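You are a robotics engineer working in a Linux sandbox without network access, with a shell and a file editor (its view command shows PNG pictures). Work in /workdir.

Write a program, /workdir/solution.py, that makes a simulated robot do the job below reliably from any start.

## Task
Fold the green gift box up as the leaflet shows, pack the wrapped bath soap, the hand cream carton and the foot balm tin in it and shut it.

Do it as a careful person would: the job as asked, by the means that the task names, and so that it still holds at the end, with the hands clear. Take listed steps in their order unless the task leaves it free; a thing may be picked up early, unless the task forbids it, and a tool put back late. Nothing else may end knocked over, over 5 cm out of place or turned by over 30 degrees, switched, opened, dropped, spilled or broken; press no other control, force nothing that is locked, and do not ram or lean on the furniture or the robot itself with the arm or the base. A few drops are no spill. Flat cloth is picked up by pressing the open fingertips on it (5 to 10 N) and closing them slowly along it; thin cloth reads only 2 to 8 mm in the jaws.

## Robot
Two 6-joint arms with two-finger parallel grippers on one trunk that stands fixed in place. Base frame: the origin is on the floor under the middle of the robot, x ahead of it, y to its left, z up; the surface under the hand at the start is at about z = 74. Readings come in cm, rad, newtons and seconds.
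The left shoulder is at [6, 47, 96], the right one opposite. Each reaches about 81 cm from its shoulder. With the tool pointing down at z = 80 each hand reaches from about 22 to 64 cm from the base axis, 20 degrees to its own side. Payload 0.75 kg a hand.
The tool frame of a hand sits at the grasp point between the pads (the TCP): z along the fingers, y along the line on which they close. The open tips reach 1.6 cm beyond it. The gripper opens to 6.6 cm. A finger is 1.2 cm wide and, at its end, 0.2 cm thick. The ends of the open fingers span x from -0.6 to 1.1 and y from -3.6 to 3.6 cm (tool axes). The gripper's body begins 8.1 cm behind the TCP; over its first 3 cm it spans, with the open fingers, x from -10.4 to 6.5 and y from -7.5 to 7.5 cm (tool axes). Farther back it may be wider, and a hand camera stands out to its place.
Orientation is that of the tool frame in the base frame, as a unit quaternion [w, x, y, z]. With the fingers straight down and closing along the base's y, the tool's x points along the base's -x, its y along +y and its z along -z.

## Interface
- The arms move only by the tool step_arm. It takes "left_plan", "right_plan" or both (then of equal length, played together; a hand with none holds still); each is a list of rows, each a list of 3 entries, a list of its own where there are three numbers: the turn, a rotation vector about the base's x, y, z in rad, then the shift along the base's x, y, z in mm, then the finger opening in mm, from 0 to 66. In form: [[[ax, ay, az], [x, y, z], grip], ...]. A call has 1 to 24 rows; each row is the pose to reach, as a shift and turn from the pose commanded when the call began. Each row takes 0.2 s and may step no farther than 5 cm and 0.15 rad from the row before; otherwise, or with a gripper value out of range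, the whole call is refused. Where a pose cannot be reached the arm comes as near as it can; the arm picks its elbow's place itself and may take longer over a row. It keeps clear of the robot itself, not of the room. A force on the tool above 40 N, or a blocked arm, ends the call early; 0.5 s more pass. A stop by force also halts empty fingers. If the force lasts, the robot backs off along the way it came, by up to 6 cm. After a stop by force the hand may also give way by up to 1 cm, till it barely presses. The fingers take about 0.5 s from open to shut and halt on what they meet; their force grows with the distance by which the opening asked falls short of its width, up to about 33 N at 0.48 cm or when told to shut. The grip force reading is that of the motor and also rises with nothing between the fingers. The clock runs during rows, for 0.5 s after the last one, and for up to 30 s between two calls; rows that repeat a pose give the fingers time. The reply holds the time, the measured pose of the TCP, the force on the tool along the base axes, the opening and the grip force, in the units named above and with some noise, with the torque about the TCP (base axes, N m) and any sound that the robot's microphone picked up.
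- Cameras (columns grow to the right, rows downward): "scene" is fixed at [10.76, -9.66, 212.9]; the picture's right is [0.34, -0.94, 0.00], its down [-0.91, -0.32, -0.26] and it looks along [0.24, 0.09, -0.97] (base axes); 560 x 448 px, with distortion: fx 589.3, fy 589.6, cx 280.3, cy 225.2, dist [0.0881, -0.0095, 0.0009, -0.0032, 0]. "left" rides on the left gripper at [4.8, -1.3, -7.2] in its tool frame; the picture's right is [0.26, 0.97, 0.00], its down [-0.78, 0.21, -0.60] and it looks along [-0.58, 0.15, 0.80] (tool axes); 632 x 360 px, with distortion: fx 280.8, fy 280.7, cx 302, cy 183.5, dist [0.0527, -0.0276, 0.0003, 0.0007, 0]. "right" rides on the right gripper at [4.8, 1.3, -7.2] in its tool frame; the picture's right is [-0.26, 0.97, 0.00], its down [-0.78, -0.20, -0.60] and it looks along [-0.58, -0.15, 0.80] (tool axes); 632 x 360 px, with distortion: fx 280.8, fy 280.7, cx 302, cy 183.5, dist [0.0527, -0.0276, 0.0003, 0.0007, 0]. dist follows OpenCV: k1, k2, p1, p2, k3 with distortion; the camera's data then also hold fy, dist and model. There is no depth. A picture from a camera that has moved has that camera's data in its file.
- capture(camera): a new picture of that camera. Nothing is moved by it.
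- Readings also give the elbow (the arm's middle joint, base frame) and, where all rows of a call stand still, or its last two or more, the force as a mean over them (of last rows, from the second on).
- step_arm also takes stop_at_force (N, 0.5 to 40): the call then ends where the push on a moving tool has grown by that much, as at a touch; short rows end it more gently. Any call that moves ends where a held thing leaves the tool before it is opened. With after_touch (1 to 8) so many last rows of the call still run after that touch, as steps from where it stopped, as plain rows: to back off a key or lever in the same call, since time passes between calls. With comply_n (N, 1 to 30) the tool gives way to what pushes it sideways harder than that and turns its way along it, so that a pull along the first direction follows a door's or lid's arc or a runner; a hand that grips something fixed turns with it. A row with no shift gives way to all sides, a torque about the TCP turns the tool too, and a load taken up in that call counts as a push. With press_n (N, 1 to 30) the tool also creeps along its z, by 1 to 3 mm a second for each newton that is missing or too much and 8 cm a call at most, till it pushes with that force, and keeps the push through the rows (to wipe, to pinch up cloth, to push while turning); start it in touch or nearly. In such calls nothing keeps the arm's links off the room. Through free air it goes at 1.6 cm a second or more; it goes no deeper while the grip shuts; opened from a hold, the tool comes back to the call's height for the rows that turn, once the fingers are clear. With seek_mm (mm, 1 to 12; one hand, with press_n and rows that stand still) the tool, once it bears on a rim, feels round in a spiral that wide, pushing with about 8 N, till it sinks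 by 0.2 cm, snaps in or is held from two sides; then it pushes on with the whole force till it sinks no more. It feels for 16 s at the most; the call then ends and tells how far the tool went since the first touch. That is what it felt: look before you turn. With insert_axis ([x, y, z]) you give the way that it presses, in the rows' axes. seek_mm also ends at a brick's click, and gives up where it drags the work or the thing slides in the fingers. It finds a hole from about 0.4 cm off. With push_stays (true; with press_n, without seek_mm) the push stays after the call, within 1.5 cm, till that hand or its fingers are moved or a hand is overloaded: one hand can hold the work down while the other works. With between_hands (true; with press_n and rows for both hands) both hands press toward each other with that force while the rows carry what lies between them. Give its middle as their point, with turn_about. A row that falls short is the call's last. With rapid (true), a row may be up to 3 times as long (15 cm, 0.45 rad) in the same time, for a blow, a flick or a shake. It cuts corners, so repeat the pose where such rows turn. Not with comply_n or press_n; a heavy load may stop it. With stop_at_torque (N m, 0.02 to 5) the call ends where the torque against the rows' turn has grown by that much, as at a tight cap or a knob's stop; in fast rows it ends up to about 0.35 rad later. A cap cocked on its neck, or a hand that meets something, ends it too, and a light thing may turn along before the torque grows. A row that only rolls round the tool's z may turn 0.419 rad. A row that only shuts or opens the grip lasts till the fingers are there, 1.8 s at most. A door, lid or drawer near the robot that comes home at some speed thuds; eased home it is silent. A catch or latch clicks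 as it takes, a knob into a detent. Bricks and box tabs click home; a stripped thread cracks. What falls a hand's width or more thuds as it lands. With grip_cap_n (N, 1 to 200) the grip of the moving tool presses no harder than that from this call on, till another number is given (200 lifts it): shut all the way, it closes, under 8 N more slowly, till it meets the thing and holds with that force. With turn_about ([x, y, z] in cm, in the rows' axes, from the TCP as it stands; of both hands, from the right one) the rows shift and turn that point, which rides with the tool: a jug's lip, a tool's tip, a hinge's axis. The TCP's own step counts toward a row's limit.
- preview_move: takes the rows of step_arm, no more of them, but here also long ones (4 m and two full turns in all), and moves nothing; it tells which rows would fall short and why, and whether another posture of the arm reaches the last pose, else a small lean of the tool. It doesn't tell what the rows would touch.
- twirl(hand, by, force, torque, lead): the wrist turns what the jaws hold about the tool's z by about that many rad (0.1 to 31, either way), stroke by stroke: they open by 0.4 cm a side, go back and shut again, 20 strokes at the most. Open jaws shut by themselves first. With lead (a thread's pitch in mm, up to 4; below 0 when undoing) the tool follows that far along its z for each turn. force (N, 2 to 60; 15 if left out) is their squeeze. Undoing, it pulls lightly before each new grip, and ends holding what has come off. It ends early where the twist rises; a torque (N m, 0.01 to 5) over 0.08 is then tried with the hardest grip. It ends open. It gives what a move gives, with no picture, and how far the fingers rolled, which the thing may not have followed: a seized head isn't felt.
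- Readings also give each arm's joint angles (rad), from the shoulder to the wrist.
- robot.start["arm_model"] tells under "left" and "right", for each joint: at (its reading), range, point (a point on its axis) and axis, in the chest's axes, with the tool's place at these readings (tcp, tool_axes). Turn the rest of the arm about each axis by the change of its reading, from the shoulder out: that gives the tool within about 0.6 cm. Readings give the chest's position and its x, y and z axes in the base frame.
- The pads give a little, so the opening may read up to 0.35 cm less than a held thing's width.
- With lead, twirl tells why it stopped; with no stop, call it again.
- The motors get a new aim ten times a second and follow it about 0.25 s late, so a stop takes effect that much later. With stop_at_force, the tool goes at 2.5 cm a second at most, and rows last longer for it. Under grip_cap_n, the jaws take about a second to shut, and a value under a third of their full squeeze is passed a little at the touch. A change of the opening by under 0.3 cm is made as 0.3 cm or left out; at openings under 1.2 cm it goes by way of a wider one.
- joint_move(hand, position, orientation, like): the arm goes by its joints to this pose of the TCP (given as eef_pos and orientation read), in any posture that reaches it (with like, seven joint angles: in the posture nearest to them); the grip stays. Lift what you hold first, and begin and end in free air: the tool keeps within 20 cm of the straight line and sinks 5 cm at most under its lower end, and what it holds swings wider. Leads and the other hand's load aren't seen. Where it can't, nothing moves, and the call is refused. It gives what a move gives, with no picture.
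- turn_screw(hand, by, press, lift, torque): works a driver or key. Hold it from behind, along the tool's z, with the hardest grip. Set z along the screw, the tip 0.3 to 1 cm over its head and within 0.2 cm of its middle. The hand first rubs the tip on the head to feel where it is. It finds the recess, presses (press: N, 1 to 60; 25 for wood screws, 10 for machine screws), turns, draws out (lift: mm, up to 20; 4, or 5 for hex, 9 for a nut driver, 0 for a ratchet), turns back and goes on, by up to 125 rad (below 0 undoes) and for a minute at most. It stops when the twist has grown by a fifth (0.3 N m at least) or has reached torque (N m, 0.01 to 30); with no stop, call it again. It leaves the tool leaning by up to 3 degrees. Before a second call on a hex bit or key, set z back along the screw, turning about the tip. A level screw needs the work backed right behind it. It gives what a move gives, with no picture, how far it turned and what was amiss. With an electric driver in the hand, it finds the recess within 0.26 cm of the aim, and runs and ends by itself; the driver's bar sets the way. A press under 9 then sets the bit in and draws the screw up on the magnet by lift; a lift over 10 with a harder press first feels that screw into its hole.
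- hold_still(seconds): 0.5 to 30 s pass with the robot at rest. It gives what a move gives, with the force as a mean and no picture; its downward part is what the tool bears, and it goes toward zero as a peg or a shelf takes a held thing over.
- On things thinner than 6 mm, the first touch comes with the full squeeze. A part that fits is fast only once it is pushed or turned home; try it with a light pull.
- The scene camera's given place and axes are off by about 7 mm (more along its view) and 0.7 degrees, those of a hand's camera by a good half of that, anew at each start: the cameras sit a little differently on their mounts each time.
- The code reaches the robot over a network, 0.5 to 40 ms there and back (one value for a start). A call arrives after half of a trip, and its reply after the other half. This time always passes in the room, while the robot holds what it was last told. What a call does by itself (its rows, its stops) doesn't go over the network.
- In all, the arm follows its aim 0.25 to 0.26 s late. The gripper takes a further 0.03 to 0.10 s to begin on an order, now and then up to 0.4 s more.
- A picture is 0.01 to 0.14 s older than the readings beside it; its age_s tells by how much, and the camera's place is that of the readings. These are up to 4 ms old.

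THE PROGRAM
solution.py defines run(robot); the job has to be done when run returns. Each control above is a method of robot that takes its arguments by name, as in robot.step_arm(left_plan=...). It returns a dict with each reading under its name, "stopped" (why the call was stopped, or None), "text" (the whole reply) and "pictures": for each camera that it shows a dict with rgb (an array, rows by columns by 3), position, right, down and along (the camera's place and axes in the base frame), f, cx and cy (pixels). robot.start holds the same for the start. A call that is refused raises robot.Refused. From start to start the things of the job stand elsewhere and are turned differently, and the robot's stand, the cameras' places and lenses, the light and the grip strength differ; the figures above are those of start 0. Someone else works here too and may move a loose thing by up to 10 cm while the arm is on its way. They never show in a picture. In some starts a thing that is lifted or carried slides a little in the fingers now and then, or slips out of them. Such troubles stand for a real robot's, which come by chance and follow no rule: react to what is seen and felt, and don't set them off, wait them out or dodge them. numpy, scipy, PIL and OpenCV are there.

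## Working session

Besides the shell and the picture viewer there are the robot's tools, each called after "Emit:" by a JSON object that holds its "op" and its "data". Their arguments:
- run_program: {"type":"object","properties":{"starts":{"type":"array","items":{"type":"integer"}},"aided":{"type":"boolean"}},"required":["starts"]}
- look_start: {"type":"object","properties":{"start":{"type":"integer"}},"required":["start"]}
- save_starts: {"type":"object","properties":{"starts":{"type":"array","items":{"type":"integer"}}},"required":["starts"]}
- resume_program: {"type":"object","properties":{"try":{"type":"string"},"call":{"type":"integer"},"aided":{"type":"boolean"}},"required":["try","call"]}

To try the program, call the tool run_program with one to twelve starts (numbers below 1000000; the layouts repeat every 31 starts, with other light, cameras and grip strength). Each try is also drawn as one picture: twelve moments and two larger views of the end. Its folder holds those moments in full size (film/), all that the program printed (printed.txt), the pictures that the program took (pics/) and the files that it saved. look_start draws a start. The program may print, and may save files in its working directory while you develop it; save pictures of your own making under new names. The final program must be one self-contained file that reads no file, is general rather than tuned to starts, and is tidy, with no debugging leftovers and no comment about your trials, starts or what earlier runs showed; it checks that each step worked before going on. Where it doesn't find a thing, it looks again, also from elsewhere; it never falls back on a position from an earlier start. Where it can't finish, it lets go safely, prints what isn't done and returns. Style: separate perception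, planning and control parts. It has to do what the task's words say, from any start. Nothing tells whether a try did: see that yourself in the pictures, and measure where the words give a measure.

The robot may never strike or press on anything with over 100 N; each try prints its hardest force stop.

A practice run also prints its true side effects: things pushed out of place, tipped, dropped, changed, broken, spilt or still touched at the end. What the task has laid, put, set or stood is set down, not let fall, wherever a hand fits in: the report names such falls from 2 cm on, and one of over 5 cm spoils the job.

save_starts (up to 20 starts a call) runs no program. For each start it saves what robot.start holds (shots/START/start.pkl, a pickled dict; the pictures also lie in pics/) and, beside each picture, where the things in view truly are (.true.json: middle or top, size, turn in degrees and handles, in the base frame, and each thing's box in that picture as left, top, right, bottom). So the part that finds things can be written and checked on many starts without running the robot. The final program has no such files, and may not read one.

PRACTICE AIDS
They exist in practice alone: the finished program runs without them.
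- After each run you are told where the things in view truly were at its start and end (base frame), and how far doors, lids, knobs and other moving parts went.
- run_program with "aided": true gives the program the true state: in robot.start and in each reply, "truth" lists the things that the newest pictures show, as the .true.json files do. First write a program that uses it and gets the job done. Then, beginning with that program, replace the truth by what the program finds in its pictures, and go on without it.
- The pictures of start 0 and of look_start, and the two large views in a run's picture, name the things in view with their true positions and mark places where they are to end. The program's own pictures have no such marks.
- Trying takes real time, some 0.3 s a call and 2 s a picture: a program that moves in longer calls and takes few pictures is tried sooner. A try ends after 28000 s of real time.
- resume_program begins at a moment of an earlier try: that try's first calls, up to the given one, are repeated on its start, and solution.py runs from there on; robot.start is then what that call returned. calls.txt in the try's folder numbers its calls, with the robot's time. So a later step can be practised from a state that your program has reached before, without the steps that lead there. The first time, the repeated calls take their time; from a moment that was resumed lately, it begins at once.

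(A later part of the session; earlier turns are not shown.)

```bash
cd /workdir; cat dev/ctl.py dev/skills.py
```

```text
from lib import *
from vis import *
import re
REB=1
SAG=np.radians([0,-1.5,-0.42,0,-0.1,0]); BAND=np.radians([0.2,0.72,0.35,0.05,0.1,0.15])
TIPZ=1.6; TIPX=0.33
def tip(side,g):
    """fingertip (pad side, middle) in tool axes; side +1/-1/0"""
    return np.array([TIPX,side*g/20,TIPZ])
STIFF=np.array([90,286,215,60,90,15.])
def wind(h,q,F):
    """joint deflection that makes the fingertip exert F"""
    if not F.any(): return np.zeros(6)
    t=lambda q:(lambda p,R:p+R[:,2]*TIPZ)(*fk(h,q)); p=t(q)
    return np.array([(t(q+d)-p)@F/1e-5/100 for d in np.eye(6)*1e-5])/STIFF
class Ctl:
    KEYS=('cmd','goal','g','off','bias','dir','mount','truth','last','n','mem','F')
    def __init__(s,robot,resume=None):
        s.r=robot; s.F={h:np.zeros(3) for h in H}; s.log=[]; s.states={}; s.trace=[]
        if resume:
            import glob
            d=sorted(glob.glob(f'/workdir/runs/{resume[0]}*'))[0]
            st=pickle.load(open(d+'/states.pkl','rb'))
            for k,v in pickle.loads(st[resume[1]]).items(): setattr(s,k,v)
            s.states={k:v for k,v in st.items() if k<=s.n}
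            s.last=robot.start
            for t in robot.start.get('truth',[]): s.truth[t['name'].replace('green gift box ','')]=dict(t,n=s.n)
            return
        s.last=robot.start; s.n=0; s.truth={}; s.mem={}
        s.off={h:np.zeros(6) for h in H}; s.bias={h:np.zeros(6) for h in H}; s.dir={h:np.zeros(6) for h in H}
        s.mount=dict(MOUNT); s.g={h:66 for h in H}
        s.goal={h:s.pose(h) for h in H}; s.cmd={h:fk(h,s.qread(h)+SAG) for h in H}
        s.note(robot.start,0)
    def note(s,r,inc=1):
        s.n+=inc
        for t in r.get('truth',[]): s.truth[t['name'].replace('green gift box ','')]=dict(t,n=s.n)
        s.snap()
    def snap(s):
        d={k:getattr(s,k) for k in s.KEYS}; d['last']={k:v for k,v in s.last.items() if k not in('pictures','truth')}; s.states[s.n]=pickle.dumps(d)
    def save(s):
        s.snap(); pickle.dump(s.states,open('states.pkl','wb')); pickle.dump(s.log,open('log.pkl','wb')); pickle.dump(s.trace,open('trace.pkl','wb'))
    def qread(s,h):
        q=ik(h,np.array(s.last[h+'_eef_pos']),Rq(s.last[h+'_orientation'])); q0=q6(s.last,h)
        return q if q is not None and np.abs(q-q0).max()<0.03 else q0
    def pose(s,h): return fk(h,s.qread(h)+s.off[h])
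    def at(s,h,pt): p,R=s.pose(h); return p+R@pt
    def force(s,h): return np.array(s.last.get(h+'_mean force',s.last[h+'_wrist_force']))
    def jm(s,h,p,R):
        q=ik(h,p,R)-s.off[h]+SAG; pc,Rc=fk(h,q)
        s.last=s.r.joint_move(hand=h,position=[float(x) for x in pc],orientation=qR(Rc),like=[float(x) for x in np.insert(q,2,0)])
        s.cmd[h]=(pc,Rc); s.goal[h]=(np.array(p,float),R); s.bias[h][:]=0; s.dir[h][:]=0; s.note(s.last)
    def path(s,plans,v=3.0,w=0.12,hold=1,quiet=True,tag='',joint=False,df=5.,**kw):
        """plans: hand -> list of (p,R,g,F[,pt]); None keeps; pt is the tool point that moves straight to p"""
        rows={h:[] for h in plans}; cur={h:(*s.goal[h],s.g[h],s.F[h]) for h in plans}
        for k in range(len(next(iter(plans.values())))):
            nx={}; pts={}
            for h in plans:
                p,R,g,F,pt=(tuple(plans[h][k])+(None,None))[:5]; c=cur[h]; pt=pts[h]=np.zeros(3) if pt is None else pt; R=c[1] if R is None else R
                nx[h]=((c[0]+c[1]@pt if p is None else np.array(p,float))-R@pt,R,c[2] if g is None else g,c[3] if F is None else np.array(F,float))
            n=int(max(max(np.linalg.norm(nx[h][0]-cur[h][0])/v,np.linalg.norm(rv(nx[h][1]@cur[h][1].T))/w,np.linalg.norm(nx[h][3]-cur[h][3])/df) for h in plans)-1e-9)+1
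            if joint:
                for h in plans: s.bias[h][:]=0
                Q={h:(ik(h,*cur[h][:2]),ik(h,*nx[h][:2])) for h in plans}
                for h in plans:
                    if Q[h][1] is None: s.save(); raise RuntimeError(f'unreachable {h} {nx[h][0]}')
                    F=[fk(h,Q[h][0]+(Q[h][1]-Q[h][0])*t) for t in np.linspace(0,1,21)]
                    n=max(n,int(max(max(np.linalg.norm(a[0]-b[0])/v,np.linalg.norm(rv(a[1]@b[1].T))/w) for a,b in zip(F,F[1:]))*20)+1)
            for h in plans:
                a,b=cur[h],nx[h]; ww=rv(b[1]@a[1].T); pt=pts[h]
                for i in range(1,n+1):
                    t=i/n; R=Rv(ww*t)@a[1]; p=(a[0]+a[1]@pt)*(1-t)+(b[0]+b[1]@pt)*t-R@pt
                    if joint: p,R=fk(h,Q[h][0]+(Q[h][1]-Q[h][0])*t)
                    rows[h].append((p,R,b[2],a[3]*(1-t)+b[3]*t))
            cur=nx
        cm={h:[] for h in plans}
        for h in plans:
            rows[h]+=[rows[h][-1]]*hold; q0=ik(h,*s.goal[h]); q0=q0+wind(h,q0,s.F[h])
            for p,R,g,F in rows[h]:
                q=ik(h,p,R)
                if q is None or margin(h,p,R)<-0.01: s.save(); raise RuntimeError(f'unreachable {h} {p} {q}')
                wd=wind(h,q,F); q=q+wd; s.dir[h]=np.where(np.abs(wd)>BAND*0.7,np.sign(wd),np.clip(s.dir[h]+(q-q0)/0.002,-1,1)); q0=q
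                cm[h].append(fk(h,q-s.off[h]+SAG+s.bias[h]+BAND*s.dir[h]))
        again=0
        while len(cm[h]):
            while True:
                prev={h:[s.cmd[h]]+cm[h] for h in cm}
                bad=[i for i in range(len(cm[h])) if any(np.linalg.norm(prev[h][i+1][0]-prev[h][i][0])>4.9 or np.linalg.norm(rv(prev[h][i+1][1]@prev[h][i][1].T))>0.147 for h in cm)]
                if not bad: break
                for i in bad[::-1]:
                    for h in cm: A,B=prev[h][i:i+2]; cm[h].insert(i,((A[0]+B[0])/2,Rv(rv(B[1]@A[1].T)/2)@A[1])); rows[h].insert(i,rows[h][i])
            arg={h+'_plan':[[[float(x) for x in rv(R@s.cmd[h][1].T)],[float(x) for x in (p-s.cmd[h][0])*10],float(r[2])] for (p,R),r in zip(cm[h][:24],rows[h][:24])] for h in cm}
            s.last=s.r.step_arm(**arg,**kw); k=min(24,len(cm[h])); text=s.last['text']
            slip=bool(s.last['stopped']) and 'held thing left' in text and again<6
            if slip: k=int(re.search(r'in row (\d+)',text).group(1))-1; again+=1
            for h in cm:
                if k: s.cmd[h]=cm[h][k-1]; r=rows[h][k-1]; s.goal[h]=r[:2]; s.g[h]=r[2]; s.F[h]=r[3]
                cm[h]=cm[h][k:]; rows[h]=rows[h][k:]
            extra=[l for l in text.split('\n') if not l.startswith(('t:','left_','right_','chest','left joints','right joints','stops so'))]
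            if slip:
                for o in H:
                    if o not in cm and s.F[o].any(): print('   other',s.force(o)); cm[o]=[s.cmd[o]]*len(cm[h]); rows[o]=[(*s.goal[o],s.g[o],s.F[o])]*len(cm[h])
                    s.cmd[o]=fk(o,s.qread(o)+SAG*REB)
            elif s.last['stopped'] or 'out of reach' in text:
                for h in cm: s.cmd[h]=fk(h,s.qread(h)+SAG); s.goal[h]=s.pose(h); s.bias[h][:]=0; s.F[h]=np.zeros(3)
            s.note(s.last)
            for h in plans: s.trace.append((s.n,h,ik(h,*s.cmd[h]),s.qread(h),s.dir[h].copy(),s.force(h)))
            if (not quiet and not cm[h]) or extra:
                for h in plans:
                    p,R=s.pose(h); print(f"#{s.n} {tag} {h[0]} d{p-s.goal[h][0]} r{np.degrees(rv(R@s.goal[h][1].T)).round(1)} F{s.force(h).round(0)} g{s.last[h+'_finger_gap']}/{s.last[h+'_grasp_force']}",[e[:90] for e in extra] or '')
            if s.last['stopped'] and not slip: s.save(); raise RuntimeError('stopped')
        return s.last
    def go(s,h,p=None,R=None,g=None,pt=None,F=None,**kw):
        if 'tag' in kw: kw.setdefault('quiet',False)
        return s.path({h:[(p,R,g,F,pt)]},**kw)
    def settle(s,h,tol=0.12,tries=3):
        for i in range(tries):
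            if np.linalg.norm(s.pose(h)[0]-s.goal[h][0])<tol: return
            e=ik(h,*s.goal[h])-s.off[h]-s.qread(h); s.bias[h]=np.clip(s.bias[h]+e,-0.025,0.025)
            d=np.where(np.abs(e)>0.0015,np.sign(e),s.dir[h]); s.dir[h]=d
            s.go(h,quiet=True)
    def cap(s,cam,tag=''):
        r=s.r.capture(camera=cam); s.note(r); pic=r['pictures'][cam]
        e=dict(tag=tag,n=s.n,cam=cam,pic=pic,q={h:s.qread(h) for h in H},off=dict(s.off),mount=dict(s.mount),last={k:v for k,v in s.last.items() if k not in('pictures','truth')},truth=dict(s.truth))
        s.log.append(e); return e
    def angles(s):
        return ' '.join(f"{''.join(w[0] for w in k.split())}={t['now']:.0f}{'' if t.get('n')==s.n else '?'}" for k,t in sorted(s.truth.items()) if 'now' in t and abs(t['now'])>0.5)
    def see(s,cam='scene',tag=''):
        s.cap(cam,tag); b=s.truth['green gift box']; print(f'  #{s.n} {tag}:',s.angles(),'| box',b['centre'],b['yaw'],b['tilt'])
    def calibrate(s,h,c,ang,n=6):
        """dev calibration against the true blank"""
        sg=-1 if h=='left' else 1; E=[]; best=[]
        base=np.degrees(np.arctan2(*(c-SH[h])[1::-1]))
        for yaw,tx,ty,z in [(0,0,10,97),(50,-25,0,92),(-50,25,0,92),(-80*sg,-20*sg,-10,90),(20*sg,20*sg,-20,95),(-30*sg,0,-30,90)][:n]:
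            R=rot('z',base)@rot('y',ty)@rot('x',tx)@rot('z',yaw)@DOWN; d=R@unit([-0.33,0,0.94]); t=np.r_[c[:2],74]+d*(z+7-74)/d[2]; p=t-R@[4.8,0,-7.2]
            for k in range(40):
                if margin(h,p,R)>0.12: break
                p=p+unit((SH[h]-p)*[1,1,0])
            (s.jm if not E else lambda *a:s.go(*a,quiet=True,hold=2,joint=True))(h,p,R); E.append(s.cap(h,'cal'))
        m=calib_mount(h,[e['pic'] for e in E]); s.mount[h]=m[:2]; off=np.zeros(6)
        for it in range(2):
            D=[]
            for e in E:
                p,R=fk(h,e['q'][h]+off); r=fit_tool(e['pic'],p,R,m,c,ang,sig=(0.6,0.06) if it==0 else (0.4,0.02))
                if r and r['n']>30: D.append((e['q'][h],p+r['x'][:3],Rv(r['x'][3:])@R,r['sd']))
            def res(z):
                o=[z/np.radians([1.5,0.7,0.7,3,1,3])*0.3]
                for q,p,R,sd in D: a,b=fk(h,q+z); o.append(np.r_[a-p,rv(b@R.T)]/sd)
                return np.concatenate(o)
            r=least_squares(res,off,loss='soft_l1',f_scale=0.5); off=r.x
        s.off[h]=off; s.goal[h]=s.pose(h); print('cal',h,len(D),np.degrees(off),round(r.cost,1),m[0]-MOUNT[h][0]); s.snap()

class Box:
    def __init__(s,c,a): s.c=np.r_[c[:2],74.]; s.a=a; s.R=Rz(a)
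    def P(s,x,y,z=0): return s.c+s.R@[x,y,z]
    def D(s,x,y,z=0): return s.R@[x,y,z]
def aim(h,p,z,y,pt=np.zeros(3),pref=None):
    """tool frame with fingers along z, closing along +-y: the better reachable sign"""
    best=None
    for sg in ((1,-1) if pref is None else (pref,)):
        R=frame(z,sg*np.array(y)); q=ik(h,p-R@pt,R); sc=-9 if q is None else -abs(q[5])
        if best is None or sc>best[0]: best=(sc,R,sg)
    return best[1],best[2]
def lean(d,deg):
    """fingers point down and by deg toward d"""
    return unit(d)*np.sin(np.radians(deg))-np.array([0,0,np.cos(np.radians(deg))])
from ctl import *
from model import *
UP=np.array([0,0,1.])
def look(a,tag='',cam='scene'):
    a.cap(cam,tag); B=true_box(a.truth); print(f'  #{a.n} {tag}:',a.angles() if tag not in PANELS else B.ang[tag],'| box',B.c[:2],round(np.degrees(B.a),1),a.truth['green gift box']['centre'][2],a.truth['green gift box']['tilt']); return B
def gap(a,h): return a.last[h+'_finger_gap']*10
def rise(a,h,z=86,g=None):
    p=a.goal[h][0]
    if p[2]<z: a.go(h,np.r_[p[:2],z],g=g,quiet=True,hold=0)
def park(a,h):
    rise(a,h,88); s=1 if h=='left' else -1
    a.go(h,[33,s*42,100],rot('z',0)@DOWN,66,joint=True,quiet=True,v=4.5,hold=0)
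def touch(a,h,p,pt,F,R=None,g=None,**kw):
    a.go(h,p+1.2*UP,R,g,pt=pt,**kw); a.settle(h)
    a.path({h:[(p,None,None,None,pt),(p,None,None,-F*UP,pt)]},v=0.6,**kw)
def drag(a,h,B,B2,at=(0,0),press=8):
    p=B.P(*at,0.3); d=unit((p-SH[h])*[1,1,0]); far=max(np.linalg.norm((b.P(*at)-SH[h])[:2]) for b in(B,B2)); L=np.clip((far-52)*2.2,0,40)
    R,_=aim(h,p,lean(d,L),np.cross(UP,d)); t=tip(0,0)
    a.go(h,p+8*UP,R,66,pt=t,joint=True); touch(a,h,p,t,press)
    p0=a.at(h,t); T=B2.R@B.R.T; want=B2.P(*B.L(p0)); m=(want-p0)*[1,1,0]
    a.go(h,want,T@R,pt=t,F=-press*UP+unit(m)*press*0.5,v=1.2,w=0.04,tag='drag')
    a.go(h,a.at(h,t)+UP*1.5,pt=t,F=[0,0,0],v=1,hold=0); rise(a,h)
class Fold:
    def __init__(s,a,h,B,name,along,r,dbg=True):
        s.a,s.h,s.name,s.r,s.along,s.dbg=a,h,name,r,along,dbg; s.set(B)
        _,s.sg=aim(h,s.O+3*s.u,-UP,s.u)
    def set(s,B):
        _,o,u,_=PANELS[s.name]; s.B=B; s.O=B.P(*o)+B.D(abs(u[1]),abs(u[0]))*s.along; s.u=B.D(*u); s.th=np.radians(B.ang[s.name])
    def R(s,l): return frame(lean(s.u,l),s.sg*s.u)
    def P(s,g): return tip(-s.sg,g)
    def st(s,tag):
        if not s.dbg: return
        a,h=s.a,s.h; g=gap(a,h); p,R=a.pose(h); gf=a.last[h+'_grasp_force']; F=a.force(h); a.cap(h,tag); b=true_box(a.truth); Ob=b.P(*PANELS[s.name][1])
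        print('   ',a.n,tag,a.truth[s.name]['now'],*[np.array([(p+R@tip(k,g)-Ob)@s.u,(p+R@tip(k,g))[2]-74]) for k in(-s.sg,s.sg)],round(g),gf,F.round(),b.c[:2],round(np.degrees(b.a),1))
    def look(s): s.set(look(s.a,s.name,s.h))
    def come(s): s.a.go(s.h,s.O-0.7*s.u+9*UP,s.R(0),66,pt=s.P(66),joint=True)
    def lift(s,tilt=42,dmax=2.6,press=16,cap=10):
        a,h,u,r,th,P=s.a,s.h,s.u,s.r,s.th,s.P; l0=-2.5 if th<0.1 else 3.
        d=min(6.6-r*np.cos(th)-0.55,dmax if th>0.15 else 1.0)
        touch(a,h,s.O-d*u+0.3*UP,P(66),press,R=s.R(l0),g=66,grip_cap_n=200 if th<0.1 else cap)
        if th<0.1: a.mem.setdefault('zb',{})[h]=a.at(h,tip(s.sg,66))[2]-74
        g=(d+r*np.cos(th))*10
        a.go(h,g=g-3,hold=2); s.st('shut'); g=gap(a,h); q=a.at(h,P(g)); hh=r*np.sin(th)-(d+r*np.cos(th))*np.sin(np.radians(l0))*(l0>0)
        d=np.clip(g/10-r*np.cos(th)-0.1,0.2,3.5); rows=[(q,None,g-15,None,P(g-2))]*3
        for l in np.linspace(l0,tilt,15):
            k=min((hh+d*np.sin(np.radians(l)))/r,0.85); g=min(g,(d*np.cos(np.radians(l))+r*np.sqrt(1-k*k))*10)
            rows.append((q,s.R(l),max(g-15,0),-press*UP-2*u,P(g-3)))
        a.path({h:rows},hold=2,grip_cap_n=cap); s.st('tilt'); g=gap(a,h); q=a.at(h,P(g))
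        a.path({h:[(q,s.R(10),None,-8*UP,P(g+4)),(q+0.7*UP,None,None,[0,0,0],P(g+4)),(None,None,66)]},hold=0,df=8,w=0.1,v=2); s.look()
    def cycle(s,end,tilt=48,press=18,cap=15,hold=1.5):
        a,h,u,r,th,P=s.a,s.h,s.u,s.r,s.th,s.P; l0=-2.5 if th<0.1 else 2.; rad=np.radians
        ex=r*np.cos(th)+0.14*np.sin(th); d=min(6.6-ex-0.5,0.8*r)
        touch(a,h,s.O-d*u+(0.28+zb(a,h))*UP,P(66),6,R=s.R(l0),g=66,grip_cap_n=cap); q=a.at(h,P(66))
        if th<0.1: a.mem['zb'][h]=q[2]-74.28
        d=(s.O-q)@u; g=(d+ex)*10
        a.path({h:[(q,None,66,-press*UP,P(66))]+[(q,None,x,None,P(max(x,g))) for x in np.r_[np.arange(62,g-6,-4.),g-7]]},hold=3,df=7); s.st('shut')
        g=gap(a,h); q=a.at(h,P(g)); d=g/10+0.08-ex; hh=r*np.sin(th)-g/10*np.sin(rad(l0))*(l0>0)-d*np.sin(rad(l0))*0; rows=[]
        for l in np.linspace(l0,tilt,14)[1:]:
            al=np.arcsin(min((hh+d*np.sin(rad(l)))/r,np.sin(rad(max(62,np.degrees(th))))))
            g=(d*np.cos(rad(l))+r*np.cos(al)+0.14*np.sin(al))*10; rows.append((q,s.R(l),g-np.interp(np.degrees(al),[45,62],[7,0]),None,P(g)))
        goal=min(end,tilt+90+(d>0.62*r)*30)
        if al>rad(52):
            ge=10*(d*np.cos(rad(tilt))+r*np.cos(rad(goal-tilt))+0.14) if goal<=tilt+90 else 10*(d*np.sin(rad(180-goal))/np.sin(rad(180-goal+tilt))+0.15)
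< truncated lines 229-230 >
...l)),'g',round(rows[-1][2],1))
        a.path({h:rows},hold=2,grip_cap_n=cap if th<0.8 else 25)
        if hold: wait(a,hold)
        s.st('top'); g=gap(a,h); q=a.at(h,P(g)); gs=np.linspace(g+4,66,8); ls=np.interp(gs,[g,(g+66)/2,66],[tilt,tilt-8,5])
        a.path({h:[(q,s.R(l),x,-12*UP,P(x)) for x,l in zip(gs,ls)]+[(q,None,None,[0,0,0],P(66)),(q+1.0*UP,None,None,None,P(66))]},hold=0,df=7); s.look()
    def grip(s,tilt=43,press=10,wait=2):
        a,h,u,r,th,P=s.a,s.h,s.u,s.r,s.th,s.P; d=0.5
        touch(a,h,s.O-d*u+0.3*UP,P(66),press,R=s.R(2),g=66,grip_cap_n=30); q=a.at(h,P(66))
        g0=(d+r*np.cos(th))*10+5
        a.path({h:[(q,None,x,None,P(x+3)) for x in np.r_[np.arange(60,g0,-6.),np.arange(g0,0,-4.),0]]},hold=2); s.st('shut')
        q=a.at(h,P(gap(a,h)))
        a.go(h,q,s.R(tilt),pt=P(3),F=-press*UP,w=0.08,hold=1)
        if wait: a.last=a.r.hold_still(seconds=wait); a.note(a.last)
        s.st('tilt'); q=a.at(h,P(3))
        a.path({h:[(q,s.R(0),None,-3*UP,P(3)),(q+0.8*UP,None,None,[0,0,0],P(3)),(None,None,40)]},hold=0); s.look()
    def over(s,end=160,wait=2,depth=1.3):
        a,h,u,r,th=s.a,s.h,s.u,s.r,s.th; k=r-depth; zb=a.mem['zb'][h]; C=tip(0,0); Q=lambda g:tip(s.sg,g)
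        E=lambda t,n=0:s.O+(k*np.cos(t)+n*np.sin(t))*u+(k*np.sin(t)-n*np.cos(t)+0.14+zb)*UP
        top=E(np.pi/2); x=r*np.cos(th)*0.5
        a.go(h,top+x*u,s.R(0),45,pt=C); a.settle(h)
        a.path({h:[(top+x*u,None,20,None,C),(top,None,0,None,C),(top,None,0,-3*UP,C)]},hold=3,grip_cap_n=200); s.st('shut')
        F=lambda t:(-UP-0.25*u)*np.interp(np.degrees(t),[90,135,165],[6,15,22])*s.r/4.4*0+(-UP-0.25*u)*np.interp(np.degrees(t),[90,135,165],[6,14,19])
        e=np.radians(min(end,136))
        a.path({h:[(E(t),s.R(min(np.degrees(t)-88,47)),0,F(t),C) for t in np.linspace(1.62,e,12)]},hold=1); s.st('arc')
        ang=lambda:180-np.degrees(np.arcsin(np.clip((a.at(h,Q(gap(a,h)))[2]-74-zb-0.26)/k,0,1)))
        if end>137:
            a.go(h,None,None,12,pt=Q(3),hold=1); q=a.at(h,Q(12)); o=(q-E(e,0.14))*[1,1,0]; s.st('loose')
            a.path({h:[(E(t,0.14)+o,None,12,F(t),Q(12)) for t in np.linspace(e,np.radians(end),6)]},hold=1)
            for i in range(4):
                print('   est',ang(),a.force(h))
                if ang()>end-2 or np.linalg.norm(a.force(h))>32: break
                a.go(h,F=a.F[h]+(-UP-0.25*u)*min((end-ang())*0.5,5),hold=1)
        if wait: a.last=a.r.hold_still(seconds=wait); a.note(a.last)
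        s.st('end'); g=12 if end>137 else 0; o=(a.at(h,C)-E(np.radians(end)))*[1,1,0]*0
        a.path({h:[(E(t),s.R(min(np.degrees(t)-90,47)),g,F(t)*(t-1.57)/(np.radians(end)-1.57),C) for t in np.linspace(np.radians(end),1.57,10)]+[(None,None,40)]},hold=1); s.look()

def zb(a,h): return a.mem['zb'].get(h,0.)
def carry(a,h,B,c,yaw=0,name='left side',along=4):
    B2=Box(c,np.radians(yaw)); sx=1 if 'right' in name else -1; C=tip(0,0); l=min(B.ang[name],90)-90
    p=B.on(name,sx*(9.65+3.8),along)+zb(a,h)*UP; u=B.D(sx,0); R,_=aim(h,p,lean(u,l),u)
    a.go(h,p+5*UP,R,30,pt=C,joint=True); a.go(h,p,pt=C,v=1.5); a.settle(h); a.go(h,g=0,hold=2,grip_cap_n=200)
    p=B2.P(*B.L(a.at(h,C))); R=B2.R@B.R.T@a.pose(h)[1]
    a.go(h,p+0.3*UP,R,pt=C,v=1.5,w=0.06); a.go(h,p,pt=C); a.settle(h); a.go(h,g=30); rise(a,h,86); return look(a,'carried',h)
def pin(a,h,B,x,y,N=22,L=35,z=0.3):
    p=B.P(x,y,z+zb(a,h)); d=B.D(0,1 if h=='right' else -1); d=unit(d+0.6*unit((p-SH[h])*[1,1,0])); C=tip(0,0)
    R=frame(lean(d,L),np.cross(UP,d)); R=R if R[2,0]<0 else frame(lean(d,L),-np.cross(UP,d))
    a.go(h,p+8*UP,R,0,pt=C,joint=True); touch(a,h,p,C,N); print('  pin',h,B.L(a.at(h,C)),a.force(h))
def unpin(a,h):
    C=tip(0,0); a.go(h,F=[0,0,0],hold=0); a.go(h,a.at(h,C)+9*UP,pt=C,hold=0)
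def ear(a,h,B,name,end=162,k=3.9,depth=1.7,wait=0):
    sx=1 if 'right' in name else -1; sy=1 if 'back' in name else -1; C=tip(0,0)
    z=5.1+0.14-depth+zb(a,h); O=B.P(sx*9.65,sy*8.32,z); th=np.radians(B.ang[name])
    D=lambda t:B.D(-sx*np.sin(t),sy*np.cos(t)); Nn=lambda t:B.D(sx*np.cos(t),sy*np.sin(t)); e=np.radians(end); best=None
    for L in (0,5,10,15):
      for sg in (1,-1):
        R=lambda t,sg=sg,L=L:frame(lean((O-SH[h])*[1,1,0],L),sg*Nn(t))
        ts=np.linspace(th,e,12); m=min(margin(h,O+k*D(t)-R(t)@C,R(t)) for t in ts)
        if m>0.03 and np.abs(np.diff([ik(h,O+k*D(t)-R(t)@C,R(t))[5] for t in ts])).max()<1:
            sc=min(m,0.3)+0.1*min(-R(t)[0,0] for t in ts)
            if best is None or sc>best[0]: best=(sc,R,L)
      if best: break
    R=best[1]; p=B.on(name,sx*(9.65+5.1-depth/2),sy*(8.32+k)); p[2]=O[2]
    def st(tag): a.cap(h,tag); b=true_box(a.truth); print('   ',a.n,tag,a.angles(),b.L(a.at(h,C)),gap(a,h),a.force(h).round(),b.c[:2],round(np.degrees(b.a),1))
    a.go(h,p+4*UP,R(th),30,pt=C,joint=True); a.go(h,p,pt=C,v=1.5); a.settle(h)
    a.go(h,O+k*D(th),None,0,pt=C,hold=2,grip_cap_n=200)
    a.path({h:[(O+k*D(t),R(t),0,None,C) for t in np.arange(th,e,0.11)]+[(O+k*D(e),R(e),0,None,C)]},hold=2)
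    if wait: a.last=a.r.hold_still(seconds=wait); a.note(a.last)
    st('end')
    a.path({h:[(O+k*D(t),R(t),0,None,C) for t in np.linspace(e,1.57,12)]+[(None,None,25),(O+k*D(1.57)+4*UP,None,25,None,C)]})
    return look(a,name,h)
def balls(h,p,R,g):
    y=g/20; m=-1 if h=='left' else 1
    S=[(-0.2,k,-8.5,2.4) for k in(-5.8,-2,2,5.8)]+[(-8.7,0,-11.6,3.5),(-4.5,0,-12,2),(4.9,1.3*m,-8.2,1.7),(-0.6,0,-12,3.6),(-0.6,0,-16,3.6),(0,0,-20.5,3.4)]
    for k in(-1,1): S+=[(-0.2,k*(y+1.6),-5,2.8),(0,k*(y+0.9),-1.9,1.7),(0.3,k*(y+0.3),0.6,0.9)]
    S=np.array(S); P=p+S[:,:3]@R.T; _,_,e,w=fk(h,ik(h,p,R),True)
    return np.vstack([np.c_[P,S[:,3]]]+[np.r_[w+(e-w)*t,3.2] for t in(0.15,0.3,0.45)])
def apart(A,B): return (np.linalg.norm(A[:,None,:3]-B[None,:,:3],axis=2)-A[:,None,3]-B[None,:,3]).min()
def reach(a,h,p,R,pt=np.zeros(3)):
    q=ik(h,p-R@pt,R)
    if q is None: return -1
    q=q-a.off[h]+SAG; return min((q-LO).min(),(HI-q).min()-0.015,q[2]-OFF-0.15)
def pin(a,h,B,spots,avoid,N=22):
    C=tip(0,0); best=None; o='left' if h=='right' else 'right'; A=np.vstack([balls(o,*x) for x in avoid])
    for x,y in spots:
      p=B.P(x,y,0.3+zb(a,h))
      for az in(-20,0,20):
        d=rot('z',az)@B.D(0,1 if h=='right' else -1)
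        for L in(20,30):
          for roll in range(0,360,45):
            R=frame(lean(d,L),np.cross(UP,d))@rot('z',roll)
            if reach(a,h,p,R,C)<0.08 or reach(a,h,p+8*UP,R,C)<0.05: continue
            S=balls(h,p-R@C,R,0); far=np.linalg.norm(S[:,:3]-p,axis=1)>4; l=np.array([B.L(x) for x in S[far,:3]]); r=S[far,3]
            walls=np.where((np.abs(l[:,1])<10.5+r)&(np.abs(l[:,0])>3.5-r),5.6,0.5)
            if (l[:,2]-r*0.75-walls).min()<0 or (S[:,0]-S[:,3])[S[:,2]<90].min()<18: continue
            sc=min(apart(S,A),4)-0.1*abs(x)-0.002*abs(az)-0.1*abs(ik(h,p-R@C,R)[5])
            if best is None or sc>best[0]: best=(sc,p,R,(x,y,az,L,roll,round(apart(S,A),1)))
    _,p,R,info=best
    a.go(h,p+8*UP,R,0,pt=C,joint=True); touch(a,h,p,C,N); print('  pin',h,info,B.L(a.at(h,C)),a.force(h))
def wait(a,t): a.last=a.r.hold_still(seconds=t); a.note(a.last)
def shift(a,h,name,c,yaw,z=0):
    t=a.truth[name]; C=tip(0,0); p=np.r_[t['centre'][:2],74.45]; d=rot('z',t['yaw']+90)[:,0]; q=np.r_[c,74.45+z]
    if 'tin' in name: d=rot('z',yaw+90)[:,0]
    best=None
    for L in(0,10,20,30):
      for sg in(1,-1):
        for k in(0,180):
          R=frame(lean(np.cross(UP,d)*np.sign(np.cross(UP,d)@(p-SH[h])),L),sg*d); R2=rot('z',(yaw+k-t['yaw'])*('tin' not in name))@R
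          m=min(reach(a,h,p,R,C),reach(a,h,q,R2,C),reach(a,h,q+8*UP,R2,C),0.3)
          if m>0.04:
            sc=m-0.05*abs(ik(h,p,R)[5]-ik(h,q,R2)[5])
            if best is None or sc>best[0]: best=(sc,R,R2)
      if best: break
    _,R,R2=best
    a.go(h,p+9*UP,R,66,pt=C,joint=True); a.go(h,p+2.5*UP,pt=C); a.settle(h); a.go(h,p,pt=C,v=1); a.go(h,g=0,grip_cap_n=12,hold=5,tag='grasp')
    a.go(h,p+9*UP,pt=C,hold=0); a.go(h,q+8*UP,R2,pt=C,joint=True); a.go(h,q+1.5*UP,pt=C); a.settle(h); a.go(h,q,pt=C,v=0.7); a.go(h,g=min(gap(a,h)+14,66)); a.go(h,q+9*UP,pt=C,hold=0,grip_cap_n=200)
class Front:
    def __init__(s,a,B,X=0):
        s.a,s.B,s.X,s.h=a,B,X,'right'; s.u=B.D(0,1); _,s.sg=aim(s.h,B.P(X,-10,3),lean(s.u,30),s.u); s.z=a.mem.get('zf',0.1)
    def R(s,l): return frame(lean(s.u,l),s.sg*s.u)
    def Q(s,g): return tip(-s.sg,g)
    def P(s,g): return tip(s.sg,g)
    def W(s,y,k): return s.B.P(s.X,y,k+s.z)
    def st(s,tag):
        a,h=s.a,s.h; a.cap(h,tag); b=true_box(a.truth); T=a.truth; g=gap(a,h)
        print('   ',a.n,tag,[round(T[k]['now'],1) for k in('front wall','wall top','inner wall')],round(T['left side']['now']),round(T['left front ear']['now']),(Box((0,0),0,b.ang).on('inner wall',0,-19.9)-[0,0,74])[1:],b.L(a.at(h,s.Q(g)))[1:].round(1),b.L(a.at(h,s.P(g)))[1:].round(1),round(g),a.last[h+'_grasp_force'],a.force(h).round(),b.c[:2],round(np.degrees(b.a),1))
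    def lift(s):
        a,h,u,Q,W=s.a,s.h,s.u,s.Q,s.W
        p=W(-20.6,0); a.go(h,p+6*UP,s.R(20),66,pt=Q(66),joint=True); touch(a,h,p,Q(66),4); s.z=a.mem['zf']=a.at(h,Q(66))[2]-74
        a.go(h,W(-19.55,0),pt=Q(66),F=-2*UP+8*u,v=0.4,df=2)
        def arc(t):
            t=np.radians(t); y,k=-14.3-5.3*np.cos(t),5.3*np.sin(t); d=unit([-8.65-y,-k*0.7])
            return (W(y,k),None,None,s.B.D(0,*d)*9,Q(66))
        a.path({h:[arc(t) for t in np.r_[np.arange(2,26,2.5),np.arange(27,59,3)]]},hold=5); s.st('arc')
        a.path({h:[(None,None,None,[0,0,0]),(W(-21,3),None,None,None,Q(66)),(W(-21.5,1.5),s.R(42),45,None,Q(45)),(W(-20.5,0.2),None,None,None,Q(45))]}); a.settle(h); s.st('low')
    def take(s):
        a,h,u,Q,W=s.a,s.h,s.u,s.Q,s.W
        a.path({h:[(W(-18.6,0.25),None,None,None,Q(45)),(W(-17.1,3),None,None,4*UP+2*u,Q(45))]},v=0.6)
        a.path({h:[(W(-17.1,3.2),None,g,None,Q(g+2)) for g in (36,27,18,9,0)]},hold=3,grip_cap_n=200); s.st('grip')
    def crease(s,top=100):
        a,h,u=s.a,s.h,s.u
        def pt(fw,be,r):
            d=lambda t:np.array([-np.cos(np.radians(t)),np.sin(np.radians(t))]); return np.array([-8.65,0.14])+5.3*d(fw)+0.67*d(fw+be/2)+r*d(fw+be)
        def held(fw,be,Fy,Fz): return (s.W(*pt(fw,be,3.6)),s.R(np.clip(90-fw-be,-20,42)),0,Fy*u-Fz*UP,tip(0,0))
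        def via(f,K,tag,n=7,**kw):
            K=np.array(K,float)
            for k0,k1 in zip(K,K[1:]):
                a.path({h:[f(*(k0+(k1-k0)*t)) for t in np.linspace(1/n,1,n)]},**kw); s.st(tag)
        via(held,[(15,30,2,-3),(8,60,6,2),(3,90,8,3),(0,top,10,3)],'held',hold=2); wait(a,2)
        via(held,[(0,88,0,0),(25,75,2,-5),(55,58,4,-5),(25,75,0,0)],'raise',hold=1)
        a.go(h,g=40); a.go(h,a.goal[h][0]-4*a.goal[h][1][:,2]); s.st('free')
    def roll(s):
        a,h,u,P,Q,W=s.a,s.h,s.u,s.P,s.Q,s.W
        def pose(y,k,L,g,Fy,Fz): return (W(y,k),s.R(L),g,Fy*u-Fz*UP,Q(g))
        a.path({h:[pose(-21,9,40,48,0,0),pose(-18.5,2,56,48,0,0)]}); a.settle(h)
        K=np.array([(-18.5,2,56,48,0,0),(-14.5,2,56,48,2,0),(-11.6,3,56,48,5,-2),(-9.1,4.2,52,52,9,0),(-9.1,3.8,30,48,7,4),(-9.05,3.3,15,41,4,9),(-9,2.6,5,27,4,6),(-9,2.2,-5,12,4,2)])
        for k0,k1 in zip(K,K[1:]):
            a.path({h:[pose(*(k0+(k1-k0)*t)) for t in np.linspace(0.2,1,5)]},grip_cap_n=200); s.st('roll')
            if a.last['stopped'] or a.truth['front wall']['now']>95: return
    def pinch(s):
        a,h=s.a,s.h
        for L in(-12,0):
            a.go(h,s.W(-8.85+gap(a,h)/20,2.2),s.R(L),0,pt=tip(0,0),F=2*s.u,hold=3,tag='pinch'); s.st('pinch')
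    def seat(s):
        a,h,o,B,C=s.a,s.h,'left',s.B,tip(0,0); A=balls(h,*a.goal[h],30); best=None
        for x in(-7.5,-6,-4.5):
          p=B.P(x,-8.25,5.8+zb(a,o))
          for az in range(-30,61,15):
            d=rot('z',az)@B.D(0,-1)
            for L in(30,40,50):
              for roll in range(0,360,15):
                R=frame(lean(d,L),np.cross(UP,d))@rot('z',roll)
                if reach(a,o,p,R,C)<0.08: continue
                S=balls(o,p-R@C,R,0)
                if (S[:,0]-S[:,3])[S[:,2]<92].min()<18: continue
                sc=min(apart(S,A),4)-0.03*L-0.3*abs(ik(o,p-R@C,R)[5]-a.qread(o)[5])
                if best is None or sc>best[0]: best=(sc,p,R,(x,az,L,roll,apart(S,A)))
        _,p,R,info=best; print(info)
        unpin(a,o); a.go(o,a.goal[o][0]+7*s.u,hold=0); a.go(o,p+3*UP+12*s.u,R,pt=C,joint=True); a.go(o,p+1*UP,pt=C); a.settle(o)
        for N in(8,16,26):
            a.go(o,p,pt=C,F=-N*UP,v=0.6,hold=2,tag='top'); print(B.L(a.at(o,C))); s.st('top')
class Lid:
    def __init__(s,a,B): s.a,s.B,s.h=a,B,'left'; s.u=B.D(0,1)
    def st(s,tag,cam='scene'):
        a=s.a; a.cap(cam,tag); b=true_box(a.truth); T=a.truth; C=tip(0,0)
        print('   ',a.n,tag,[round(T[k]['now'],1) for k in('back wall','lid','lid flap','left lid wing','right lid wing')],(b.L(b.on('lid flap',0,34.87)))[1:].round(1),*[(b.L(a.at(h,C))[1:].round(1).tolist(),a.force(h).round().tolist()) for h in H],b.c[:2],round(np.degrees(b.a),1),T['green gift box']['tilt']); return b
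    def pt(s,bw,lid,k,n=0,x=0):
        b=Box(s.B.c,s.B.a,{'back wall':bw,'lid':lid}); return b.on('lid',x,13.96+k,-n)+zb(s.a,s.h)*UP
    def R(s,l,sg): return frame(lean(-s.u,l),sg*s.u)
    def lift(s,top=66):
        a,h,B,C=s.a,s.h,s.B,tip(0,0); fl=B.ang['lid flap']
        def pose(t):
            b=Box(B.c,B.a,{'back wall':t*0.85,'lid':t*0.2,'lid flap':fl}); return b.on('lid flap',0,30.28+3.0)+zb(a,h)*UP,s.R(max(90-fl-t*1.05,-35),sg)
        _,sg=aim(h,B.P(0,30,3),-UP,s.u); p,R=pose(0)
        a.go(h,p+5*UP,R,30,pt=C,joint=True); a.go(h,p,pt=C,v=1.5); a.settle(h); a.go(h,g=0,hold=5,grip_cap_n=11)
        a.path({h:[(*pose(t),0,None,C) for t in np.linspace(0,top,14)]},hold=1); wait(a,1.5); s.st('lifted')
        a.path({h:[(*pose(t),0,None,C) for t in np.linspace(top,top*0.45,8)]+[(None,None,35)]},hold=1); a.go(h,a.goal[h][0]-4*a.goal[h][1][:,2],grip_cap_n=200); return s.st('rest')
    def behind(s,b,k=13):
        a,h,C=s.a,s.h,tip(0,0); s.B=b; bw,li=b.ang['back wall'],b.ang['lid']; p=s.pt(bw,li,k,2.6 if bw<40 else 1.5)
        R,s.sg=aim(h,p,lean(-s.u,55),s.u); q=p-R[:,2]*6+s.u*1.5
        a.go(h,s.pt(bw,li,16.3)+9*UP+7*s.u,R,0,pt=C,joint=True); a.go(h,q,pt=C); a.go(h,p,pt=C,v=1.5); s.st('behind')
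    def swing(s,K,tag,k=13,n=8):
        a,h,C=s.a,s.h,tip(0,0); K=np.array(K,float)
        for k0,k1 in zip(K,K[1:]):
            a.path({h:[(s.pt(bw,li,kk,nn),s.R(l,s.sg),0,None,C) for bw,li,kk,nn,l in np.linspace(k0,k1,n+1)[1:]]},hold=1); b=s.st(tag)
        return b
def _corner(s,lid,F=0,k=4.3,bw=90):
    """front finger on the lid, rear finger behind the back wall"""
    b=Box(s.B.c,s.B.a,{'back wall':bw,'lid':lid}); p=b.on('lid',0,13.96+k,-0.14)+zb(s.a,s.h)*UP; l=np.clip(34+(70-lid)*0.55,22,50)
    g=min((8.85-s.B.L(p)[1])/np.cos(np.radians(l))*10,66); return (p,s.R(l,s.sg),g,-F*UP,tip(-s.sg,g))
Lid.corner=_corner
def _flap(s,lid,fl,r=3.0,n=0,F=0,bw=89):
    b=Box(s.B.c,s.B.a,{'back wall':bw,'lid':lid,'lid flap':fl}); return (b.on('lid flap',0,30.28+r,-0.14-n)+0.1*UP,None,0,F*s.u,tip(0,0))
Lid.flap=_flap
```

```bash
cd /workdir; cat tmp/t1.py dev/build.py dev/view.py; cat solution.py; ls shots/0 shots/0/pics; cat shots/0/pics/*scene.true.json | head -c 3500
```

```text
import sys,time,pickle,json,glob; sys.path.insert(0,'/workdir/dev')
import build; build.load()
from prog import *
from view import montage
np.set_printoptions(precision=1,suppress=True,linewidth=200)
def truth(i):
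    T={}
    for f in sorted(glob.glob(f'/workdir/shots/{i}/pics/*.true.json')):
        J=json.load(open(f)); J=J if isinstance(J,list) else J['things']
        for t in J: T[t['name'].replace('green gift box ','')]=t
    return T
ims=[];W={}
for i in eval(sys.argv[1]):
    S=pickle.load(open(f'/workdir/shots/{i}/start.pkl','rb')); T=truth(i); p=S['pictures']['scene']; t0=time.time()
    g=colour_gains([p]); v=View(p,g,np.array(p['position']),np.c_[p['right'],p['down'],p['along']])
    b=search_box(v,Box(40,10,0),range(0,360,5)); b,ws=track_box([v],b,{},2); t1=time.time()
    tb=T['green gift box']; tp=np.r_[tb['centre'][:2],tb['yaw']]; e=b.pose-tp; e[2]=wrap(e[2])
    b=Box(*tp); v.doubt=doubt(0.8,0.7); align([Match(v,v.card_evidence(),b,40)],lambda x:b,[],[],(6,3,3,2,1,1)); v.doubt=np.zeros(6)
    tab=Tabletop(v); L=find_leaflet(v,tab); t2=time.time(); G={}
    out=''
    for n,k in(('soap','wrapped bath soap'),('carton','hand cream carton'),('tin','foot balm tin')):
        G[n]=gd=find_good(v,n,lambda q:tab.inside(q)>0 and L.distance(q)>0)
        if gd is None or k not in T: out+=f' {n}:{gd and gd.pose}'
        else: d=gd.pose-np.r_[T[k]['centre'][:2],T[k]['yaw']]; d[2]=wrap(d[2],180)*(n!='tin'); out+=f' {d}'
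    print(i,(g*100).round(),e,round(ws,3),'leaf',L.pose,L.at(9.65,0)[:2],T.get('leaflet',{}).get('centre',''),out,round(t1-t0,1),round(t2-t1,1))
    W[i]=(tp,tab.outline,L.pose,{n:np.r_[T[k]['centre'][:2],T[k]['yaw']] for n,k in(('soap','wrapped bath soap'),('carton','hand cream carton'),('tin','foot balm tin')) if k in T})
    K=np.array([[p['f'],0,p['cx']],[0,p['fy'],p['cy']],[0,0,1.]]); im=cv2.undistort(p['rgb'],K,np.array(p['dist']))[:,:,::-1].copy()
    cv2.polylines(im,[v.project(np.c_[tab.outline,[74]*len(tab.outline)]).astype(np.int32)],True,(255,255,0),1)
    for th,c in [(L,(0,0,255))]+[(x,(255,0,255)) for x in G.values() if x]: cv2.polylines(im,[v.project(th.solids()[0][1]).round().astype(np.int32)],True,c,1)
    cv2.putText(im,str(i),(4,24),0,0.9,(0,255,255),2); ims.append(im)
pickle.dump(W,open('/workdir/tmp/layouts.pkl','wb'))
montage(ims,6,0.6)
import glob,types,sys
def source(): return ''.join(open(f).read() for f in sorted(glob.glob('/workdir/src/?_*.py'))).rstrip()+'\n'
def load():
    open('/workdir/dev/prog.py','w').write(source())
if __name__=='__main__': load()
import sys,pickle,cv2,numpy as np,glob
def load(run):
    d=sorted(glob.glob(f'/workdir/runs/{int(run):03d}_*'))[0]; return pickle.load(open(d+'/log.pkl','rb'))
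def montage(ims,cols,scale=1,out='/workdir/tmp/v.png'):
    h=max(i.shape[0] for i in ims); w=max(i.shape[1] for i in ims)
    ims=[cv2.copyMakeBorder(i,0,h-i.shape[0],0,w-i.shape[1],cv2.BORDER_CONSTANT) for i in ims]
    while len(ims)%cols: ims.append(np.zeros_like(ims[0]))
    m=np.vstack([np.hstack(ims[i:i+cols]) for i in range(0,len(ims),cols)])
    if scale!=1: m=cv2.resize(m,None,fx=scale,fy=scale,interpolation=cv2.INTER_AREA if scale<1 else cv2.INTER_CUBIC)
    cv2.imwrite(out,m)
def bright(im,g=0.7): return (255*(im/255.)**g).astype(np.uint8)
if __name__=='__main__':
    L=load(sys.argv[1]); sel=eval(sys.argv[2]) if len(sys.argv)>2 else None
    cols=int(sys.argv[3]) if len(sys.argv)>3 else 3; sc=float(sys.argv[4]) if len(sys.argv)>4 else 1
    ims=[]
    for i,e in enumerate(L):
        if sel is not None and i not in sel: continue
        im=e['pic']['rgb'][:,:,::-1]
        if e['cam']!='scene': im=im[::-1,::-1]
        im=bright(im.copy()); cv2.putText(im,f"{i} #{e['n']} {e['cam']} {e['tag']}",(4,18),0,0.6,(0,255,255),2); ims.append(im)
    montage(ims,cols,sc)
import sys; sys.path.insert(0,'/workdir/dev')
from skills import *
def run(robot):
  a=Ctl(robot,('063',625)); h='right'; o='left'; C=tip(0,0)
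  try:
    B=b=true_box(a.truth); l=Lid(a,B); _,l.sg=aim(o,B.P(0,20,10),lean(-l.u,55),l.u); R=a.goal[h][1]; li=b.ang['lid']; fl=b.ang['lid flap']
    a.path({h:[l.flap(li+3*t,fl+(108-fl)*t,r=2.7,F=9*t) for t in np.linspace(0,1,7)]},hold=2); l.st('bent')
    for x in (60,65,70,74,77):
      a.path({h:[l.flap(x,106,r=2.7,F=9)],o:[l.corner(x,9)]},hold=2,v=0.5); b=l.st('in')
    print('OFF',a.n)
    a.path({o:[l.corner(80,12)]},hold=2,v=0.5); b=l.st('in')
    a.path({h:[(None,None,None,[0,0,0]),(b.P(0,-10.5,7),None,None,None,C)]},v=1); b=l.st('off')
    if b.ang['lid flap']<85: return
    print('PRESS',a.n)
    p=b.P(0,-5.5,5.6); a.path({h:[(b.P(0,-10,11.5),R,0,None,C),(b.P(0,-5.5,11),R,0,None,C)]}); a.go(h,p,pt=C,v=0.8,hold=2); l.st('down')
    a.go(h,F=-10*UP,hold=2); l.st('pressed'); a.go(o,F=[0,0,0],g=66); rise(a,o,90); l.st('left off'); unpin(a,h); l.st('free'); wait(a,20); l.st('free')
  finally: a.save()
shots/0:
pics
start.pkl

shots/0/pics:
000_left.json
000_left.png
000_left.true.json
000_right.json
000_right.png
000_right.true.json
000_scene.json
000_scene.png
000_scene.true.json
{"time_s": 0.0, "things": [{"name": "green gift box", "centre": [40.7, 4.2, 74.1], "size": [19.3, 17.3, 0.3], "yaw": 21.0, "tilt": 0, "foot_top_z": [74.0, 74.3], "box": [232, 200, 307, 281]}, {"name": "wrapped bath soap", "centre": [64.0, -24.0, 75.1], "size": [7.5, 4.8, 2.2], "yaw": 92.0, "tilt": 0, "foot_top_z": [74.0, 76.2], "box": [392, 174, 427, 203]}, {"name": "green gift box inside", "top": [40.6, 4.4, 74.3], "size": [16.6, 13.6], "yaw": 21.0}, {"name": "hand cream carton", "centre": [50.7, -21.6, 75.1], "size": [10.0, 2.8, 2.2], "yaw": 21.0, "tilt": 0, "foot_top_z": [74.0, 76.2], "box": [377, 214, 393, 256]}, {"name": "foot balm tin", "centre": [45.2, -30.0, 75.1], "size": [5.4, 5.4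, 2.2], "yaw": -66.0, "tilt": 0, "foot_top_z": [74.0, 76.2], "box": [400, 256, 423, 280]}, {"name": "green gift box left side", "centre": [29.2, -0.2, 74.1], "moves": "turns", "axis": [-0.36, 0.93, 0.0], "pivot": [31.7, 0.7, 74.1], "now": 0.0, "shut_open": [90.0, 0.0], "box": [234, 279, 307, 304]}, {"name": "green gift box left back ear", "centre": [25.2, 10.3, 74.1], "handles": [[25.3, 12.8, 74.1]], "moves": "turns", "axis": [0.93, 0.36, 0.0], "pivot": [26.1, 7.5, 74.1], "now": 0.0, "shut_open": [90.0, 0.0], "box": [209, 282, 235, 304]}, {"name": "green gift box inner wall", "centre": [46.9, -11.9, 74.1], "handles": [[47.6, -13.6, 74.1]], "moves": "turns", "axis": [-0.93, -0.36, 0.0], "pivot": [46.0, -9.4, 74.1], "now": -0.0, "shut_open": [90.0, 0.0], "box": [327, 200, 354, 276]}, {"name": "green gift box wall top", "centre": [45.8, -9.1, 74.1], "moves": "turns", "axis": [-0.93, -0.36, 0.0], "pivot": [45.7, -8.8, 74.1], "now": -0.0, "shut_open": [90.0, 0.0], "box": [325, 200, 332, 277]}, {"name": "green gift box left front ear", "centre": [33.3, -10.7, 74.1], "handles": [[35.1, -12.4, 74.1]], "moves": "turns", "axis": [-0.93, -0.36, 0.0], "pivot": [32.1, -8.0, 74.1], "now": -0.0, "shut_open": [90.0, 0.0], "box": [305, 279, 331, 300]}, {"name": "green gift box back wall", "centre": [36.6, 14.8, 74.1], "moves": "turns", "axis": [0.93, 0.36, 0.0], "pivot": [37.6, 12.3, 74.1], "now": -0.0, "shut_open": [90.0, 0.0], "box": [210, 203, 233, 282]}, {"name": "green gift box front wall", "centre": [44.8, -6.3, 74.1], "moves": "turns", "axis": [-0.93, -0.36, 0.0], "pivot": [43.8, -3.9, 74.1], "now": -0.0, "shut_open": [90.0, 0.0], "box": [303, 199, 330, 279]}, {"name": "green gift box left lid wing", "centre": [22.1, 21.1, 74.1], "handles": [[20.1, 21.7, 74.1]], "moves": "turns",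 "axis": [-0.36, 0.93, 0.0], "pivot": [24.1, 21.6, 74.1], "now": 0.0, "shut_open": [90.0, 0.0], "box": [143, 280, 208, 301]}, {"name": "green gift box lid", "centre": [32.7, 24.9, 74.1], "moves": "turns", "axis": [0.93, 0.36, 0.0], "pivot": [35.7, 17.2, 74.1], "now": -0.0, "shut_open": [90.0, 0.0], "box": [140, 204, 211, 283]}, {"name": "green gift box right side", "centre": [52.2, 8.7, 74.1], "moves": "turns", "axis": [0.36, -0.93, 0.0], "pivot": [49.7, 7.7, 74.1], "now": 0.0, "shut_open": [90.0, 0.0], "box": [233, 180, 302, 202]}, {"name": "green gift box right front ear", "centre": [56.2, -1.8, 74.1], "handles": [[56.6, -4.1, 74.1]], "moves": "turns", "axis": [-0.93, -0.36, 0.0], "pivot": [55.2, 0.9, 74.1], "now": -0.0, "shut_open": [90.0, 0.0], "box": [301, 180, 327, 199]}]}
```

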